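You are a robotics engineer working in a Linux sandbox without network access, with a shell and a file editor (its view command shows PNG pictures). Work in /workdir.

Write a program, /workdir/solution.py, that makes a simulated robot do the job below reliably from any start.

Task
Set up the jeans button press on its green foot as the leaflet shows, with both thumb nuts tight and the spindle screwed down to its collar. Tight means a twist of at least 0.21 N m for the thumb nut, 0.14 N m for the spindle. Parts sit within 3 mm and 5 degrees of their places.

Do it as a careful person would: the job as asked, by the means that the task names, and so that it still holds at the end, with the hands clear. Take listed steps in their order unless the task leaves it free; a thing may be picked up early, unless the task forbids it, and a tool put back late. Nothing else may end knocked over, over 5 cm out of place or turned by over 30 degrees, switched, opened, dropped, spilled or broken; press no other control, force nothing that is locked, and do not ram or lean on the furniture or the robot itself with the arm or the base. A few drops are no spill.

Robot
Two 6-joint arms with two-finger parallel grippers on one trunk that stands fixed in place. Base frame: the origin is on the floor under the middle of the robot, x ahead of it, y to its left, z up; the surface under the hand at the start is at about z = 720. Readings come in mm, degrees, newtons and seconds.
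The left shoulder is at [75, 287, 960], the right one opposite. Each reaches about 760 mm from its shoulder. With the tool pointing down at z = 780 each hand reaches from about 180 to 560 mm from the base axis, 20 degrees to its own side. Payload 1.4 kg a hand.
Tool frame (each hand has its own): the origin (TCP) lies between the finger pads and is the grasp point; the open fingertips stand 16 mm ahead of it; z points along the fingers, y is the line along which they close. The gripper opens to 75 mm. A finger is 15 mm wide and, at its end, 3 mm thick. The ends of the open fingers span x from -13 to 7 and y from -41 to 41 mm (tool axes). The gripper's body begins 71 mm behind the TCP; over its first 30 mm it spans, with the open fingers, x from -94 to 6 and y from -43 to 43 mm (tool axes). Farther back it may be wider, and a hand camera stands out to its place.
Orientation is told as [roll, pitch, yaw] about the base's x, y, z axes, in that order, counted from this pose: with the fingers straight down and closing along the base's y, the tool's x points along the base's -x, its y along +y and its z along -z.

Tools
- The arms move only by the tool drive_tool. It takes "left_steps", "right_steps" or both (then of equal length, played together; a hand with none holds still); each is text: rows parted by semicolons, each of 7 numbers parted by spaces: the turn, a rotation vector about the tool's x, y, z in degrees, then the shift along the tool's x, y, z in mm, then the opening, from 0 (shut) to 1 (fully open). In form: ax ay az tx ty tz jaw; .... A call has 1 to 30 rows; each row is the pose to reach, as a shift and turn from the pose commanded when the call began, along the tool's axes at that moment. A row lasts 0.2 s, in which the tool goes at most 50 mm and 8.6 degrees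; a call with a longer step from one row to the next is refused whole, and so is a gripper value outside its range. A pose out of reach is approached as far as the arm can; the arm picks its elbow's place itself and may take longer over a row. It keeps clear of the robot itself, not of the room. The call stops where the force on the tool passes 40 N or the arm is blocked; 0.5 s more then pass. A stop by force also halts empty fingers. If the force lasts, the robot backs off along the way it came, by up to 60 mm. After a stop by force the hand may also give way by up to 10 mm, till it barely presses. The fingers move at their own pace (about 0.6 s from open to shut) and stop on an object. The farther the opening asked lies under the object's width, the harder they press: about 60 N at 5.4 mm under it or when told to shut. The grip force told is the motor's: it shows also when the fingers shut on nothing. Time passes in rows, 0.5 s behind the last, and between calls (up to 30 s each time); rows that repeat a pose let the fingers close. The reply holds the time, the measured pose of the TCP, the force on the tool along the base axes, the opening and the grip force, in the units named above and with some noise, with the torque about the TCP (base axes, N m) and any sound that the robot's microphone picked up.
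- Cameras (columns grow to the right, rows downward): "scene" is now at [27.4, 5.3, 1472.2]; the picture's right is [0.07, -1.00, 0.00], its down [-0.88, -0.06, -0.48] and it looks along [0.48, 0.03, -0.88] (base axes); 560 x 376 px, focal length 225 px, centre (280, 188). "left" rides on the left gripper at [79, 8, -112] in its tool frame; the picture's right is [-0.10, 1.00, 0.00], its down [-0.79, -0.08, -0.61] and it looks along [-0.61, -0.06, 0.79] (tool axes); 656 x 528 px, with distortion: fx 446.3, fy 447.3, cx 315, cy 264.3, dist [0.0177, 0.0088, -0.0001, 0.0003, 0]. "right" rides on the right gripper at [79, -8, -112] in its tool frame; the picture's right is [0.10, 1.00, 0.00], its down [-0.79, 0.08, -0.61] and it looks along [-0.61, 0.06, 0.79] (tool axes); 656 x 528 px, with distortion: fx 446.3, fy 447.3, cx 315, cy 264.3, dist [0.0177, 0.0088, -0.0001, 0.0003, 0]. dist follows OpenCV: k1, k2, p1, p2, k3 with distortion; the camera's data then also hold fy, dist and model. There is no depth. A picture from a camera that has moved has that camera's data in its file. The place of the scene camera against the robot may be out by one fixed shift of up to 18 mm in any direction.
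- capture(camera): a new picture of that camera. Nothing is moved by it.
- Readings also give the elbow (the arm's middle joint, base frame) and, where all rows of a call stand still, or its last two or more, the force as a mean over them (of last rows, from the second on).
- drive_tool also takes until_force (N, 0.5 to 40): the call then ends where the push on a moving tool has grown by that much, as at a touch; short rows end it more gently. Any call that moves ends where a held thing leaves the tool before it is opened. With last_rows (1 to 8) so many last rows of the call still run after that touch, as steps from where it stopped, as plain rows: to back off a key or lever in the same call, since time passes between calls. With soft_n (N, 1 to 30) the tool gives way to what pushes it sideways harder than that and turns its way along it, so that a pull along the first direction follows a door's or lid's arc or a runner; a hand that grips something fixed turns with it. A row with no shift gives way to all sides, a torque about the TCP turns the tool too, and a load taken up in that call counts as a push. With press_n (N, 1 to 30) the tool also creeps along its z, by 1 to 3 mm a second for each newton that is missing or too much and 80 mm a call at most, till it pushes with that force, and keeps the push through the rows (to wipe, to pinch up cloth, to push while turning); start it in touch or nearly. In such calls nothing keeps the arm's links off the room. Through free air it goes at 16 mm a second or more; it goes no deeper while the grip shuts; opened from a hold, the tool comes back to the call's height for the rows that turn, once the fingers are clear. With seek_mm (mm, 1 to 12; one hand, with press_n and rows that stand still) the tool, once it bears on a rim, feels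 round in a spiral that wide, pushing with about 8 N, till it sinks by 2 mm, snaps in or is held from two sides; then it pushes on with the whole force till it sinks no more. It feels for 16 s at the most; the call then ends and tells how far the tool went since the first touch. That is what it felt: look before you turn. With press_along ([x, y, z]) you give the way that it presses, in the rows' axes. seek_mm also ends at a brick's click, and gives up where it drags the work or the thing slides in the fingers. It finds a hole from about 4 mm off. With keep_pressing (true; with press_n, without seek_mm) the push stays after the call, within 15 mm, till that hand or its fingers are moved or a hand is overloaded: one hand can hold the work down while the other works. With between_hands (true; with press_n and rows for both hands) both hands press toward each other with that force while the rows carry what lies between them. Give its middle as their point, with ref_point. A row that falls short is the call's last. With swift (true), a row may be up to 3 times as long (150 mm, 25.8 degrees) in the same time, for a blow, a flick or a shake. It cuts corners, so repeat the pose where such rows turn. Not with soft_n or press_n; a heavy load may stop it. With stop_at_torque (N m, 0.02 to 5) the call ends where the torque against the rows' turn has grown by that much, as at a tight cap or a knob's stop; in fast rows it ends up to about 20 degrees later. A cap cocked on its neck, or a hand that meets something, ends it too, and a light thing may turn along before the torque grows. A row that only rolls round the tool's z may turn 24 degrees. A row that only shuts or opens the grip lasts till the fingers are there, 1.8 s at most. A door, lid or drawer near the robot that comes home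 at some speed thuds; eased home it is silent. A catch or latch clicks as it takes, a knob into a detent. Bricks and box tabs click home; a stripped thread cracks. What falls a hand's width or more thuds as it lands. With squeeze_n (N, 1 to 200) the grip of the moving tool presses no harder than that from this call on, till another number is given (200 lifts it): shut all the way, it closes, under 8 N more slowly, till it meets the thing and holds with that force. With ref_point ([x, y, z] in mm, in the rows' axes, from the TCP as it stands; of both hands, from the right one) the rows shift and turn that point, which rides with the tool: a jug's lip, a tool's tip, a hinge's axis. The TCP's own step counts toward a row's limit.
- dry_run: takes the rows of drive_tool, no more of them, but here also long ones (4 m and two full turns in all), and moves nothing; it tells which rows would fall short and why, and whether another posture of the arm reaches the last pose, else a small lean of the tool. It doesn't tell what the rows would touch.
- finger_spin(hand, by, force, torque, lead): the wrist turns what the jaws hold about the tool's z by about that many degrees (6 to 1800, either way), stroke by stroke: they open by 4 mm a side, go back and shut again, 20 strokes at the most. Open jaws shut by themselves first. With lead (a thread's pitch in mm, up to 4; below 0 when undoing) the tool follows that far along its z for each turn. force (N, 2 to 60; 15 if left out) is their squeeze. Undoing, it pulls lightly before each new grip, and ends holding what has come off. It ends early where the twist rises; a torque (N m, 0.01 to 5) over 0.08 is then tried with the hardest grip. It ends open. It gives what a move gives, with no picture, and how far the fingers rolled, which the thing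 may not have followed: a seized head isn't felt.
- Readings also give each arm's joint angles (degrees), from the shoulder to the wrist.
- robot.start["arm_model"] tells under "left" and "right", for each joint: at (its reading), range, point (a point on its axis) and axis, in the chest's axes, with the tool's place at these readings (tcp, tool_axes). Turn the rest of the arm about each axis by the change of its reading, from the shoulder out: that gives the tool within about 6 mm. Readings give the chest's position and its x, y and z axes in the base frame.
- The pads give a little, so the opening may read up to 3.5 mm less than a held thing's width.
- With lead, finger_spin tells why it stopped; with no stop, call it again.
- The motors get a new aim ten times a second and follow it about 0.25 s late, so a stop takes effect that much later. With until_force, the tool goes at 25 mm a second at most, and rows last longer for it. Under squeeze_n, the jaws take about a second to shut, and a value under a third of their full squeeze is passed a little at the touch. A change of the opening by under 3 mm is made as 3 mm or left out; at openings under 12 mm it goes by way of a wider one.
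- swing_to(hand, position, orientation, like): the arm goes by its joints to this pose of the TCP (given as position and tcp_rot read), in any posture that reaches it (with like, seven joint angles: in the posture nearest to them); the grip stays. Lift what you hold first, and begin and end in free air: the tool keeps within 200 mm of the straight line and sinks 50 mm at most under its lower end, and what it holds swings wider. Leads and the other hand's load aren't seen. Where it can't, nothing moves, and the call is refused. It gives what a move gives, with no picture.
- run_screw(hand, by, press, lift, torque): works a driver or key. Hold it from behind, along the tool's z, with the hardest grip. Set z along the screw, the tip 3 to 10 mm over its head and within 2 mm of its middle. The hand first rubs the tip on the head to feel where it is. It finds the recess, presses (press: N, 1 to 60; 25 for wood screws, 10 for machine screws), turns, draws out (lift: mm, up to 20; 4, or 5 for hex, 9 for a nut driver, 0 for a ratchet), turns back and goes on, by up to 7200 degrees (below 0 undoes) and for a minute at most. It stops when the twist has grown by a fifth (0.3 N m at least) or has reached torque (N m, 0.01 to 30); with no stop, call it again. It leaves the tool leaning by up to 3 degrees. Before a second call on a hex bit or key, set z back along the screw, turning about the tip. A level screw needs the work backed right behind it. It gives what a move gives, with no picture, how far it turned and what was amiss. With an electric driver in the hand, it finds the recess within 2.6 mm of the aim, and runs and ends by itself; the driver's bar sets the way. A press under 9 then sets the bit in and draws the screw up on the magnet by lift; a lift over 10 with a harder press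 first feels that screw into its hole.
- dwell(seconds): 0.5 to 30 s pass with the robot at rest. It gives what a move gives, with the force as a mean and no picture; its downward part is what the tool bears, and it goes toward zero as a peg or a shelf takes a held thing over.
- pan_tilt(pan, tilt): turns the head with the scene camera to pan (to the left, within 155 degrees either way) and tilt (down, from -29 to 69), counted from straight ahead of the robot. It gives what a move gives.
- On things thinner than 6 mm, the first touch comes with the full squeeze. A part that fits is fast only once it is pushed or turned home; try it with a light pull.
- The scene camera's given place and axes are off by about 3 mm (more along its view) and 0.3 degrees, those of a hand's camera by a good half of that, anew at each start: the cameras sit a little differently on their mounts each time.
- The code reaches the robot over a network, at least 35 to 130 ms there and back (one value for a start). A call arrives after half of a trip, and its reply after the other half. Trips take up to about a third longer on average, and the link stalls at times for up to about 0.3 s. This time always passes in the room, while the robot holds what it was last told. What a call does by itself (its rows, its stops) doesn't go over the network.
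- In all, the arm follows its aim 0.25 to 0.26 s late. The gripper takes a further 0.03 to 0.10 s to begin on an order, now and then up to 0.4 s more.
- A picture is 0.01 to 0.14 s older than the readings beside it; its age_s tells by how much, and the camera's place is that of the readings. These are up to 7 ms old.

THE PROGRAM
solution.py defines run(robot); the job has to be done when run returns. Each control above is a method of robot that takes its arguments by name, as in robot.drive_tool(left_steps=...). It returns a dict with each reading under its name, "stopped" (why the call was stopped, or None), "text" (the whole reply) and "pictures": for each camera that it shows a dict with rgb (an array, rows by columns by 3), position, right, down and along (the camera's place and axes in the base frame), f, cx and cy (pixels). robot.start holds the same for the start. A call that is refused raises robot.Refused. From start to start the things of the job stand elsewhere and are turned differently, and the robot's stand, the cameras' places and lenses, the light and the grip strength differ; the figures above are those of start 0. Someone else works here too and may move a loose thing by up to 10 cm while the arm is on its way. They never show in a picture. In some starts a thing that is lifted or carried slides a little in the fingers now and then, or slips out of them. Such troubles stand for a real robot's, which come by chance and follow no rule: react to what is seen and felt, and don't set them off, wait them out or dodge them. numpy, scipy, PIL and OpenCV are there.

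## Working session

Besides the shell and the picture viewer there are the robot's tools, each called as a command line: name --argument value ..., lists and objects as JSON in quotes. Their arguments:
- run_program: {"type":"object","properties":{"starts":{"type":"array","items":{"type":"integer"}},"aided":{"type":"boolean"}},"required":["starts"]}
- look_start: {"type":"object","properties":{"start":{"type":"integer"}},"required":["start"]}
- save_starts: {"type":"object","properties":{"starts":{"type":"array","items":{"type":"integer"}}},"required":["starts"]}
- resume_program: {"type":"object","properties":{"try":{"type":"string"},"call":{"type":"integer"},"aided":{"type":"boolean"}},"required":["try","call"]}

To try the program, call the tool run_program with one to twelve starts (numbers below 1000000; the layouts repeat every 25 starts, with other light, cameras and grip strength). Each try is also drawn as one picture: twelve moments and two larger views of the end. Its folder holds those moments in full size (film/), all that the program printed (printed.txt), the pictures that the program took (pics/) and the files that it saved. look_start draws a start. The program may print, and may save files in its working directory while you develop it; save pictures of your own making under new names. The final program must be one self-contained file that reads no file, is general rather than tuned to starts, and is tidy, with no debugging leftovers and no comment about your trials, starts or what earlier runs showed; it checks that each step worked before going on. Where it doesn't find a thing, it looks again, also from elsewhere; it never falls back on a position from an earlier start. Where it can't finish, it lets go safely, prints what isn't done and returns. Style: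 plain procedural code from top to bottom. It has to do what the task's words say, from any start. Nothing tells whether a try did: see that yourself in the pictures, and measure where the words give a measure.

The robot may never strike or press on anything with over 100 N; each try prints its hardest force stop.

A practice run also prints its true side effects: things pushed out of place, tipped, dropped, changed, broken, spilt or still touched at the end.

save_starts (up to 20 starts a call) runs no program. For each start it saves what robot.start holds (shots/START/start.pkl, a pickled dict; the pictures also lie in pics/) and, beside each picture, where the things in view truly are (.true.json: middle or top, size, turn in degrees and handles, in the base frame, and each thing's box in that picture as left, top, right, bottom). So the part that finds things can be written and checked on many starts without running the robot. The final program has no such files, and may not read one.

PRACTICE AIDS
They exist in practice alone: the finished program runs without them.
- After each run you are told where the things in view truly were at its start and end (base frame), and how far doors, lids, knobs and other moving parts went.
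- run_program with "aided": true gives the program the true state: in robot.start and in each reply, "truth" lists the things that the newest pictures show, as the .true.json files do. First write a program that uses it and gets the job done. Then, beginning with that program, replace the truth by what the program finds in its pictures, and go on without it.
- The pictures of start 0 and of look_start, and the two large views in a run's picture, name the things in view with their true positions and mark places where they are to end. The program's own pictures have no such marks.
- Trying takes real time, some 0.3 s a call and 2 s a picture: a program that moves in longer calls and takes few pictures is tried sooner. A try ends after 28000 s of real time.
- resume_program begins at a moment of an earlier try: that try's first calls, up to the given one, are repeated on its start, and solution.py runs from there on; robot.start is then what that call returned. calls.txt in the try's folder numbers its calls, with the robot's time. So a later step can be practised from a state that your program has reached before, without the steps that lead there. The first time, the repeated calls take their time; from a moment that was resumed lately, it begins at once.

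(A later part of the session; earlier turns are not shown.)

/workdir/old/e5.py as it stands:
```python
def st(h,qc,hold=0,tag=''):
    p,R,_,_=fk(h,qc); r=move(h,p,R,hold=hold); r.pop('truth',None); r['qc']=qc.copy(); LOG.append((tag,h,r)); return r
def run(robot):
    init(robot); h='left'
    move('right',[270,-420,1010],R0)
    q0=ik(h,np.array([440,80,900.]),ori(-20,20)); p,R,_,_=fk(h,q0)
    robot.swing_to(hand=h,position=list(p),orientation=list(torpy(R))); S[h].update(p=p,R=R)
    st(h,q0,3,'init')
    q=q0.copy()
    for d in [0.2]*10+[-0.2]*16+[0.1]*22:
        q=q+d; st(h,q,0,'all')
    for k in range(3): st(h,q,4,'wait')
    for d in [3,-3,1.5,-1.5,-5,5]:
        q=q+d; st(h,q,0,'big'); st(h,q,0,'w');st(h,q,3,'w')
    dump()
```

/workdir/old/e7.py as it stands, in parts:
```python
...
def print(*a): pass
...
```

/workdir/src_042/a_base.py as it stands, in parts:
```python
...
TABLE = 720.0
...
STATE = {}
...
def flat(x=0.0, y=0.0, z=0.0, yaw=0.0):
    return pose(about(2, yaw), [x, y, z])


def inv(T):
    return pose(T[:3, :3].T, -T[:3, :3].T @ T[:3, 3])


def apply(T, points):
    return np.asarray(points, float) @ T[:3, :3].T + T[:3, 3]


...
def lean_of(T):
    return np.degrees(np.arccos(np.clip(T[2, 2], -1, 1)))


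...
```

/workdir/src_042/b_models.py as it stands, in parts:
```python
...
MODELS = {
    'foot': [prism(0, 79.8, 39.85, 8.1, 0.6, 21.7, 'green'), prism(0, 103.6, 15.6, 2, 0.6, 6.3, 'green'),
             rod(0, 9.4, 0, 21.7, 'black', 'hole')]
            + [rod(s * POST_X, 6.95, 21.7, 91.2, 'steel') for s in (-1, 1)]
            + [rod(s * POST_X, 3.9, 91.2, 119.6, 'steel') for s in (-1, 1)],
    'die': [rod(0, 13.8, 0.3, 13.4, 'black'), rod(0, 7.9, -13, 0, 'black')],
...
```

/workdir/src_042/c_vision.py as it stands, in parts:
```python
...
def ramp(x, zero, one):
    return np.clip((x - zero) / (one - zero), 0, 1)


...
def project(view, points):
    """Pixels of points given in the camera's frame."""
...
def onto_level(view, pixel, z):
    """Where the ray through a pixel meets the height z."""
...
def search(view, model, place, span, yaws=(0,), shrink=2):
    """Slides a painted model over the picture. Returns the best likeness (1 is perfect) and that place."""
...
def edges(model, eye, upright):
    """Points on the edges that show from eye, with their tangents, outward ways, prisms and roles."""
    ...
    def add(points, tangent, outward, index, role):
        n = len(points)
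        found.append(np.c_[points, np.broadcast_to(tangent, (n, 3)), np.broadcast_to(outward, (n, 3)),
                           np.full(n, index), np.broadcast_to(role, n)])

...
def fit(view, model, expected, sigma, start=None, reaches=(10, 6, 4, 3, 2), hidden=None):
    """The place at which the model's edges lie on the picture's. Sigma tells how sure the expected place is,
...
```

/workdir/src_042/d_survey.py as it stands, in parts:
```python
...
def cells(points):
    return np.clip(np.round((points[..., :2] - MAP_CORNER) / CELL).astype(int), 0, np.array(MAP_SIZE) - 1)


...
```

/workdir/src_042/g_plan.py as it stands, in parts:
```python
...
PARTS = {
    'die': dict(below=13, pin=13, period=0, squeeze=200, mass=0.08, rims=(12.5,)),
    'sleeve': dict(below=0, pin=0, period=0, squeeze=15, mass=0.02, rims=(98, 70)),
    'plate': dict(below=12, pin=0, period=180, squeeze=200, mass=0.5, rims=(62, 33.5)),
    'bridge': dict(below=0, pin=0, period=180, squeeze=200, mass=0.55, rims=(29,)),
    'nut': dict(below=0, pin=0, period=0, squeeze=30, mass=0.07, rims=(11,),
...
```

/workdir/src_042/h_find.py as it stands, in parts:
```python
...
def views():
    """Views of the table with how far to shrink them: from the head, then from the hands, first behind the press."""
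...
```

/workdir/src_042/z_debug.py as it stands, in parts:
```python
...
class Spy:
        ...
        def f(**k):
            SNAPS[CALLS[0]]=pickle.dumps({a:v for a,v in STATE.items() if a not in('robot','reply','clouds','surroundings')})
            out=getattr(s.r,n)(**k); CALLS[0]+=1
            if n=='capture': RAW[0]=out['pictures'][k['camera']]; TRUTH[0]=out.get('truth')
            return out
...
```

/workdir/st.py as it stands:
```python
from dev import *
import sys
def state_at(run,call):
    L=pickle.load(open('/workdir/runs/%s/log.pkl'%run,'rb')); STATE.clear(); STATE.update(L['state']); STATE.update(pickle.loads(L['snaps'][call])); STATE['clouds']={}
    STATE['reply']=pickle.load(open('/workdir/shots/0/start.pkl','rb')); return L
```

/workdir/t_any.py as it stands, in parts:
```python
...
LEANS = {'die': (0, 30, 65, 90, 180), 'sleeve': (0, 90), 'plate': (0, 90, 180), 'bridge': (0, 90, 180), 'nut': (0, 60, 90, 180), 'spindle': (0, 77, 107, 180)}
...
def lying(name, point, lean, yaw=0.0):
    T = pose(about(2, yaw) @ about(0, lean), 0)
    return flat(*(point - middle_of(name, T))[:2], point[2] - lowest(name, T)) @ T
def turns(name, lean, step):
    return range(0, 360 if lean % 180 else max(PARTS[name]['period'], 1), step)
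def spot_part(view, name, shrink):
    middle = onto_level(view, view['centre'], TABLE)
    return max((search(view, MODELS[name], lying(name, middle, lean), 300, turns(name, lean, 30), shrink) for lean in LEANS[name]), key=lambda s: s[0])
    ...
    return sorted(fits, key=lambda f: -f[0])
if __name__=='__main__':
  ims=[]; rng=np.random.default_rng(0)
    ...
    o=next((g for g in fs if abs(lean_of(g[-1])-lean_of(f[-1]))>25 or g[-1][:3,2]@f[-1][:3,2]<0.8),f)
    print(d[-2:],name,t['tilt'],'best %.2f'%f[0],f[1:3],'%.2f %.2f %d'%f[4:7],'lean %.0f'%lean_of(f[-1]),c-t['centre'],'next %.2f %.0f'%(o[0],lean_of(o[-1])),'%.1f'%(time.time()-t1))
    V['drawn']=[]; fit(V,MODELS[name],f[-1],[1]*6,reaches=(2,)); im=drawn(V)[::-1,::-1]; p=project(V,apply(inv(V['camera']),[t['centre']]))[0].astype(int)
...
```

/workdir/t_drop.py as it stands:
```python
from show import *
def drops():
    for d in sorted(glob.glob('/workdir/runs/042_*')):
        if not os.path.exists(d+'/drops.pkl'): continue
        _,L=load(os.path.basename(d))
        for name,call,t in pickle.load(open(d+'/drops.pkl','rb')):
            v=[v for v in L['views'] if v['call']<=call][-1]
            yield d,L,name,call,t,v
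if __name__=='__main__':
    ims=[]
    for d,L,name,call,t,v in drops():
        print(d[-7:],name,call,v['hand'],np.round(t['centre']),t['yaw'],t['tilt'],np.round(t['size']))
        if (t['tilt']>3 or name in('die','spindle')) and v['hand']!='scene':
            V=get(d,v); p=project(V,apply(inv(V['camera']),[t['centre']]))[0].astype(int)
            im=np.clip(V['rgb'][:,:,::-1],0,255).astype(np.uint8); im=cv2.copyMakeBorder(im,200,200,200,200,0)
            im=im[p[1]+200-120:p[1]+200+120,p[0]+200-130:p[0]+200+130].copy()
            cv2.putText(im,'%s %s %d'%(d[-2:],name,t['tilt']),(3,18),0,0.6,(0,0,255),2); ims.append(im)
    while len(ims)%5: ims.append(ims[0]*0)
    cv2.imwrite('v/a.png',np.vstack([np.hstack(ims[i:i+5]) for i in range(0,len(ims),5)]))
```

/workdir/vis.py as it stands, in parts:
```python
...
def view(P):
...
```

View /workdir/v/a.png

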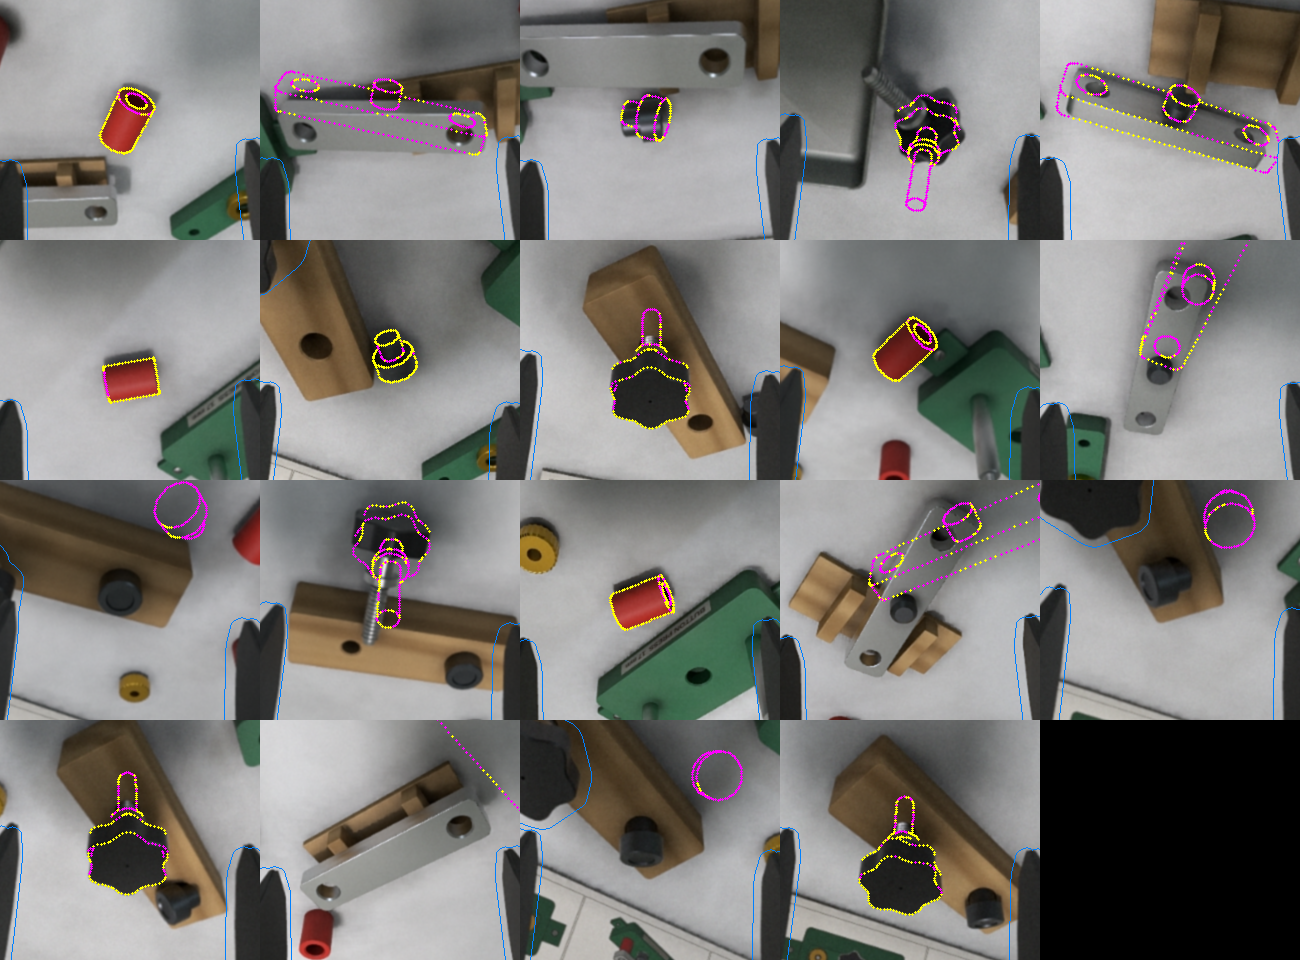

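```bash
cd /workdir; python3 - <<'E'
s=open('t_any.py').read()
a=s.index('def spot_part'); b=s.index("if __name__")
s=s[:a]+'''
def edge_field(view):
    """The picture's edges at half size, each as the cosine and sine of twice its direction."""
    dx, dy = (cv2.Sobel(view['rgb'], cv2.CV_32F, *order, scale=0.125) for order in ((1, 0), (0, 1)))
    energy = (dx * dx + dy * dy).sum(2) + 1e-3
    strength = ramp(np.sqrt(energy) / (view['rgb'].mean(2) + 30), LO, HI) * (view['hidden'] == 0) / energy
    field = np.dstack([(dy * dy - dx * dx).sum(2), -2 * (dx * dy).sum(2)]) * strength[..., None]
    return cv2.GaussianBlur(field.astype(np.float32), (0, 0), BL)[::2, ::2]
LO,HI,BL=0.02,0.08,1.5
def search_edges(view, field, model, place, span):
    """Slides the model's edges over the picture's. Returns the best likeness and that place."""
    T, eye = inv(view['camera']) @ place, view['camera'][:3, 3]
    points, tangents = edges(model, inv(T)[:3, 3], lean_of(place) < 45)[:2]
    pixels = project(view, apply(T, points))
    angles = 2 * np.arctan2(*(project(view, apply(T, points + tangents)) - pixels).T[::-1])
    spots = np.round(np.clip(pixels, -200, 900) / 2).astype(int)
    low, size = spots.min(0), np.ptp(spots, axis=0) + 1
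    wanted = np.zeros((*size[::-1], 2), np.float32)
    np.add.at(wanted, tuple((spots - low).T[::-1]), np.c_[np.cos(angles), np.sin(angles)])
    patch = cv2.warpAffine(field, np.float32([[1, 0, span - low[0]], [0, 1, span - low[1]]]), tuple(size + 2 * span))
    _, likeness, _, shift = cv2.minMaxLoc(cv2.matchTemplate(patch, wanted, cv2.TM_CCORR))
    middle = apply(place, points.mean(0))
    pixel = project(view, apply(inv(view['camera']), [middle]))[0] + 2 * (np.array(shift) - span)
    return likeness / len(points), flat(*(onto_level(view, pixel, middle[2]) - middle)) @ place
def any_pose(view, name, point):
    field, fits = edge_field(view), []
    for lean in LEANS[name]:
        for support in (0, 12, 24):
            seen = [search_edges(view, field, MODELS[name], lying(name, np.r_[point[:2], TABLE + support], lean, yaw), 45) for yaw in turns(name, lean, 6 if PARTS[name]['period']==180 else 12)]
            for likeness, start in sorted(seen, key=lambda s: -s[0])[:3]:
                found = fit(view, MODELS[name], start, [8, 8, 3, 6, 6, 8], reaches=(10, 8, 6, 4, 3, 2))
                l2=search(view, MODELS[name], found['place'], 2, (0,), 2)[0]
                fits.append((l2 + found['share']*found['good']/(found['good']+10) - support / 400, lean, support, likeness, l2, found['share'], found['good'], found['place']))
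    return sorted(fits, key=lambda f: -f[0])
'''+s[b:]
s=s.replace("'%.2f %.2f %d'%f[4:7]","'%.2f %.2f %.2f %d'%f[3:7]")
open('t_any.py','w').write(s)
E
python3 t_any.py
```

```text
t1 sleeve 0 best 1.65 (0, 0) 0.80 0.87 0.84 125 lean 1 [-9.3  9.2  1.2] next 1.26 102 0.8
t1 nut 0 best 1.71 (0, 0) 0.65 0.90 0.89 106 lean 2 [-7.1  8.9 -0.3] next 1.50 79 1.5
t1 bridge 0 best 1.80 (0, 0) 0.39 0.92 0.90 311 lean 0 [-13.7   8.9   0.1] next 1.62 179 3.3
11 sleeve 90 best 1.66 (90, 0) 0.76 0.95 0.78 116 lean 89 [ 1.5 -3.5 -1.1] next 1.62 92 0.7
11 nut 0 best 1.72 (0, 0) 0.61 0.88 0.92 109 lean 0 [-5.4 -4.6  0.6] next 1.52 77 1.5
11 plate 10 best 1.50 (0, 0) 0.46 0.62 0.92 227 lean 10 [-0.1 -5.7 -1.5] next 1.24 170 3.2
11 die 90 best 1.26 (90, 0) 0.38 0.90 0.43 53 lean 89 [ 0.2 -1.6 -0.9] next 1.21 9 2.0
11 spindle 107 best 1.59 (107, 0) 0.34 0.87 0.76 201 lean 108 [-9.9 -4.8 -0.5] next 1.19 3 2.3
15 sleeve 0 best 1.70 (0, 0) 0.78 0.89 0.87 129 lean 1 [-4.7 -0.3 -0.9] next 1.30 77 0.7
15 bridge 0 best 1.81 (0, 0) 0.36 0.94 0.90 309 lean 1 [-2.8  1.1 -2.9] next 1.58 179 3.4
15 plate 90 best 1.60 (90, 0) 0.26 0.83 0.80 250 lean 89 [-2.3  2.5 -2.4] next 1.54 91 3.3
16 sleeve 90 best 1.73 (90, 12) 0.66 0.96 0.90 79 lean 91 [ 6.6 -6.8  9.3] next 1.67 92 0.8
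t2 sleeve 0 best 1.74 (0, 0) 0.83 0.87 0.93 138 lean 1 [-0.8  1.4 -1.4] next 1.32 100 0.7
t2 nut 0 best 1.66 (0, 12) 0.58 0.91 0.86 96 lean 6 [-3.6 66.  11.3] next 1.50 89 1.3
t2 bridge 0 best 1.71 (0, 0) 0.59 0.92 0.82 288 lean 0 [-1.3 -0.9 -1.3] next 1.52 180 3.3
t2 die 90 best 1.64 (90, 0) 0.47 0.82 0.88 137 lean 91 [-4.  -1.2 -2.4] next 1.47 90 1.7
t2 spindle 0 best 1.43 (0, 12) 0.24 0.84 0.67 122 lean 2 [-4.8 -1.7 -1.8] next 1.13 71 2.4
21 sleeve 90 best 1.65 (90, 0) 0.55 0.93 0.78 116 lean 89 [-2.4 -7.7 -2. ] next 1.63 93 0.8
21 nut 0 best 1.60 (0, 0) 0.71 0.89 0.78 92 lean 5 [-6.8 -7.4 -0.2] next 1.46 77 1.6
21 bridge 0 best 1.80 (0, 0) 0.36 0.92 0.91 285 lean 0 [  2.1 -11.1  -0.7] next 1.64 180 3.3
21 plate 180 best 1.57 (180, 0) 0.29 0.85 0.75 244 lean 180 [ 4.2 -8.1 -1.5] next 1.55 3 3.0
21 die 0 best 1.44 (0, 12) 0.70 0.77 0.77 88 lean 2 [-1.9 -9.2 -6.4] next 1.41 59 2.0
21 spindle 107 best 1.52 (107, 0) 0.26 0.80 0.76 190 lean 107 [ -7.5 -11.3  -0.2] next 1.35 80 2.5
22 sleeve 90 best 1.66 (90, 0) 0.56 0.97 0.75 112 lean 90 [-3.1 -4.9  0.2] next 1.66 91 0.7
22 nut 0 best 1.56 (0, 0) 0.71 0.87 0.77 91 lean 4 [-18.   -9.3  -1.6] next 1.43 77 1.4
22 bridge 0 best 1.79 (0, 0) 0.61 0.91 0.91 305 lean 0 [-8.  -2.9 -1.2] next 1.64 180 3.2
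22 plate 176 best 1.48 (180, 0) 0.21 0.73 0.78 251 lean 172 [ 7.1 -6.1 -8.2] next 1.28 7 3.2
22 die 60 best 1.21 (30, 24) 0.40 0.76 0.60 60 lean 34 [ -9.2 -13.2  -5.3] next 1.21 69 2.1
22 spindle 0 best 1.43 (0, 0) 0.32 0.84 0.64 108 lean 2 [-12.9  -7.5  -3. ] next 1.13 67 2.5
t7 sleeve 0 best 1.76 (0, 0) 0.63 0.89 0.93 139 lean 1 [ 8.3 -2.3 -1.8] next 1.12 91 0.7
t7 nut 0 best 1.69 (0, 0) 0.65 0.91 0.86 102 lean 3 [ 0.6 -4.8 -0.9] next 1.48 79 1.2
t7 bridge 0 best 1.75 (0, 0) 0.43 0.91 0.87 293 lean 1 [ 9.  -0.1 -2.5] next 1.63 178 3.0
t7 plate 0 best 1.46 (0, 0) 0.33 0.59 0.91 231 lean 1 [ 9.4 -3.3 -3.4] next 1.21 179 2.5
t7 die 27 best 1.29 (90, 24) 0.33 0.79 0.63 76 lean 83 [11.9 -2.3 -5.7] next 1.25 3 1.7
t7 spindle 0 best 1.57 (0, 0) 0.26 0.85 0.78 136 lean 0 [ 5.2 -3.2 -3.5] next 1.11 75 2.3
```

View /workdir/v/a.png

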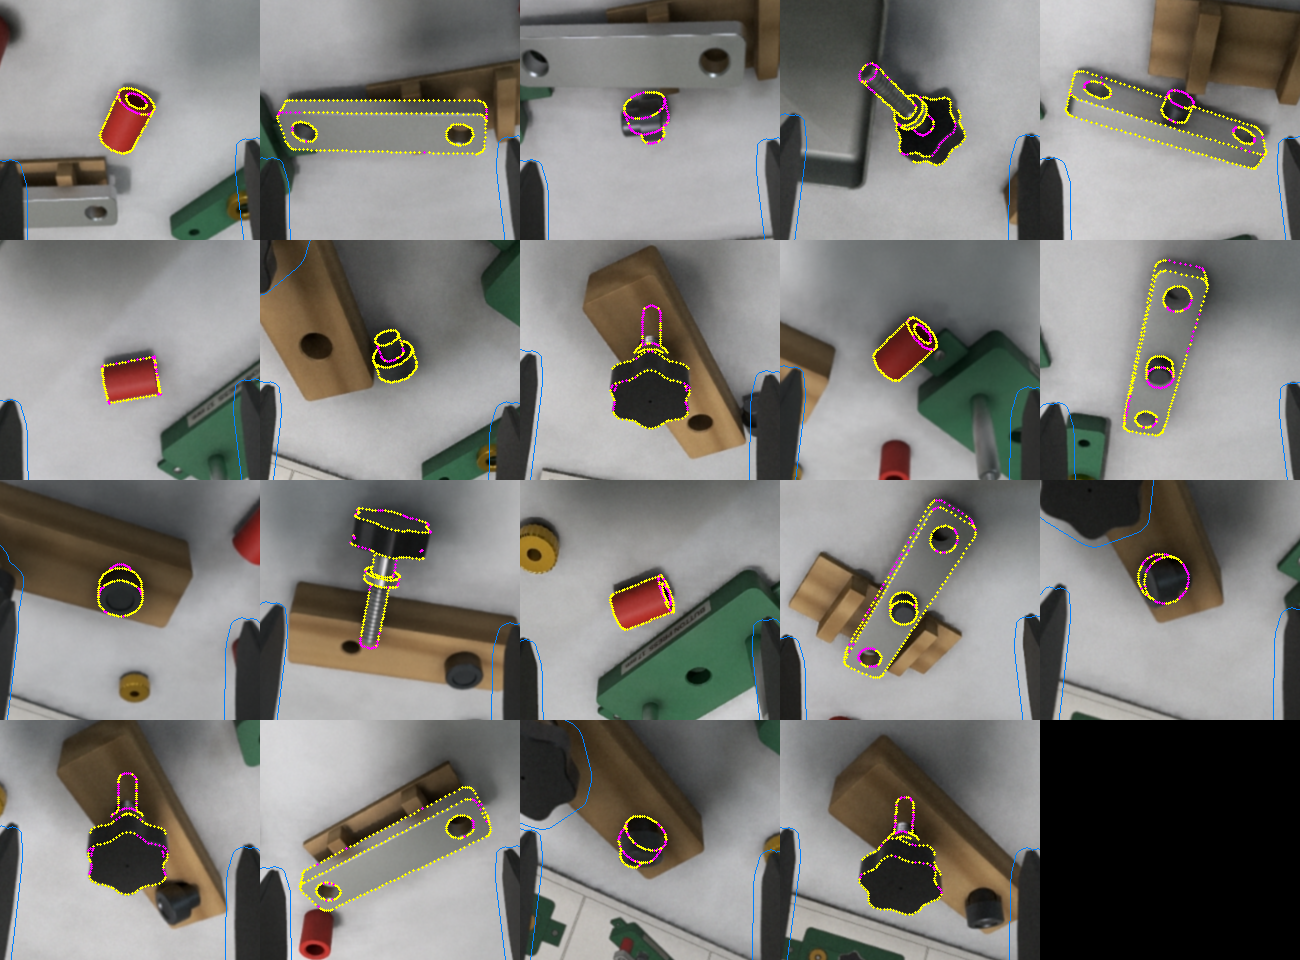

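```bash
cd /workdir
grep -h "in hand" runs/041_*/debug.txt | awk '{n=$5; s=$6; c[n]++; if(s<0.3)a[n]++; else if(s<0.4)b[n]++; else if(s<0.5)d[n]++; else if (s<0.6) e[n]++} END{for(n in c)print n,c[n],"<.3",a[n]+0,"<.4",b[n]+0,"<.5",d[n]+0,"<.6",e[n]+0}'
python3 - <<'E'
from st import *
L=state_at('041_start17',300)
for p in ((724,-679),(600,-500),(700,-300),(756,102),(752,-54),(400,450),(400,-450)):
    print(p,[float(m[tuple(cells(np.array(p,float)))].round()) for m in STATE['surroundings']])
E
grep -h "^\[.*plan " runs/041_*/debug.txt | head -3; cat sub.py; cat t_plan2.py
```

```text
spindle 46 <.3 0 <.4 0 <.5 0 <.6 0
nut 90 <.3 0 <.4 0 <.5 0 <.6 0
die 59 <.3 0 <.4 0 <.5 0 <.6 5
plate 65 <.3 0 <.4 0 <.5 1 <.6 2
bridge 62 <.3 0 <.4 0 <.5 0 <.6 6
sleeve 149 <.3 0 <.4 0 <.5 4 <.6 27
(724, -679) [0.0, 0.0]
(600, -500) [50.0, 50.0]
(700, -300) [51.0, 51.0]
(756, 102) [0.0, 0.0]
(752, -54) [0.0, 0.0]
(400, 450) [65.0, 65.0]
(400, -450) [0.0, 200.0]
[50 74] plan {'name': 'die', 'hand': 'left', 'tilt': 30, 'ease': 0.43, 'seat_yaw': 361.49, 'yaw': -44.0} [28, 3, 0, 0.0, 0.0, 5.0]
[88 124] plan {'name': 'sleeve', 'hand': 'left', 'tilt': 30, 'ease': 0.86, 'seat_yaw': 321.49, 'yaw': 0.0} [26, 23, 0, 0.0, 0.0, 5.0]
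[148 205] plan {'name': 'sleeve', 'hand': 'left', 'tilt': 30, 'ease': 0.86, 'seat_yaw': 341.49, 'yaw': 310.0} [26, 23, 0, 0.0, 0.0, 5.0]
def sub(f,a,b,n=1):
    f='/workdir/src/'+f if '/' not in f else f
    s=open(f).read(); assert a in s,(f,a); open(f,'w').write(s.replace(a,b) if n==0 else s.replace(a,b,n))
from t_plan import *
import time
_r=pickle.load(open('shots/0/start.pkl','rb')); STATE['reply']=_r; STATE['mount']={h:inv(read_pose(h))@camera_pose(_r['pictures'][h]) for h in SIDE}; STATE['astray']=[]
for s in map(int,sys.argv[1:]) if len(sys.argv)>1 else range(25):
    STATE.update(errors=np.zeros(28),clouds={},fitted=[],foot=foot_of(s),surroundings=[np.full(MAP_SIZE,500.)]*2,taken=set())
    th,g=layout(s); d,sp=g('cup die')[0],g('spindle')[0]; way=(sp[:3,3]-d[:3,3])/85
    B=flat(*(d[:3,3]+45*way),np.degrees(np.arctan2(way[1],way[0])))
    STATE['loose']=[(1,'bridge',T) for T in g('bridge')]+[(1,'sleeve',T) for T in g('spring sleeve')]+[(1,'nut',T) for T in g('thumb nut')]+[(1,'full block',B)]+[(1,'plate on rest',T) for T in g('punch plate')]
    out='%2d'%s
    for name,seat,_ in STEPS:
        seen_as,_,inside=holder(name); c=[x for x in STATE['loose'] if x[1]==seen_as]
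        if not c: continue
        ways=ways_to_seat(name,seat)
        ps=[(plan_grip(x[2]@inside,ways),x) for x in c]
        if not any(p for p,_ in ps): ps=[(plan_relay(name,x[2]@inside,ways),x) for x in c]
        p,x=max(ps,key=lambda p:(p[0] or {'ease':0})['ease'])
        out+=' %s:%s'%(name[:3],'%s%d/%.2f'%(p['hand'][0],p['tilt'],p['ease']) if p else 'NONE')
        if p and name=='die': out+='(%d)'%wrap(p['seat_yaw']-yaw_of(foot_place()),180)
        if p and ('spot' in p or p['how'] is not GRIPS[name]): out+='[%d,%d,%d>%s]'%(p['how']['width'],p['how']['shift'],p['how']['roll'],p['spot'][:2,3].round() if 'spot' in p else '')
        if p and best_viewpoint(p['hand'],apply(x[2],[0,0,15]),p['yaw'],5,890) is None: out+='NOVIEW'
        if name!='die': STATE['loose']=[y for y in STATE['loose'] if y is not x]
        STATE['fitted'].append((name,seat))
    print(out,flush=True)
```

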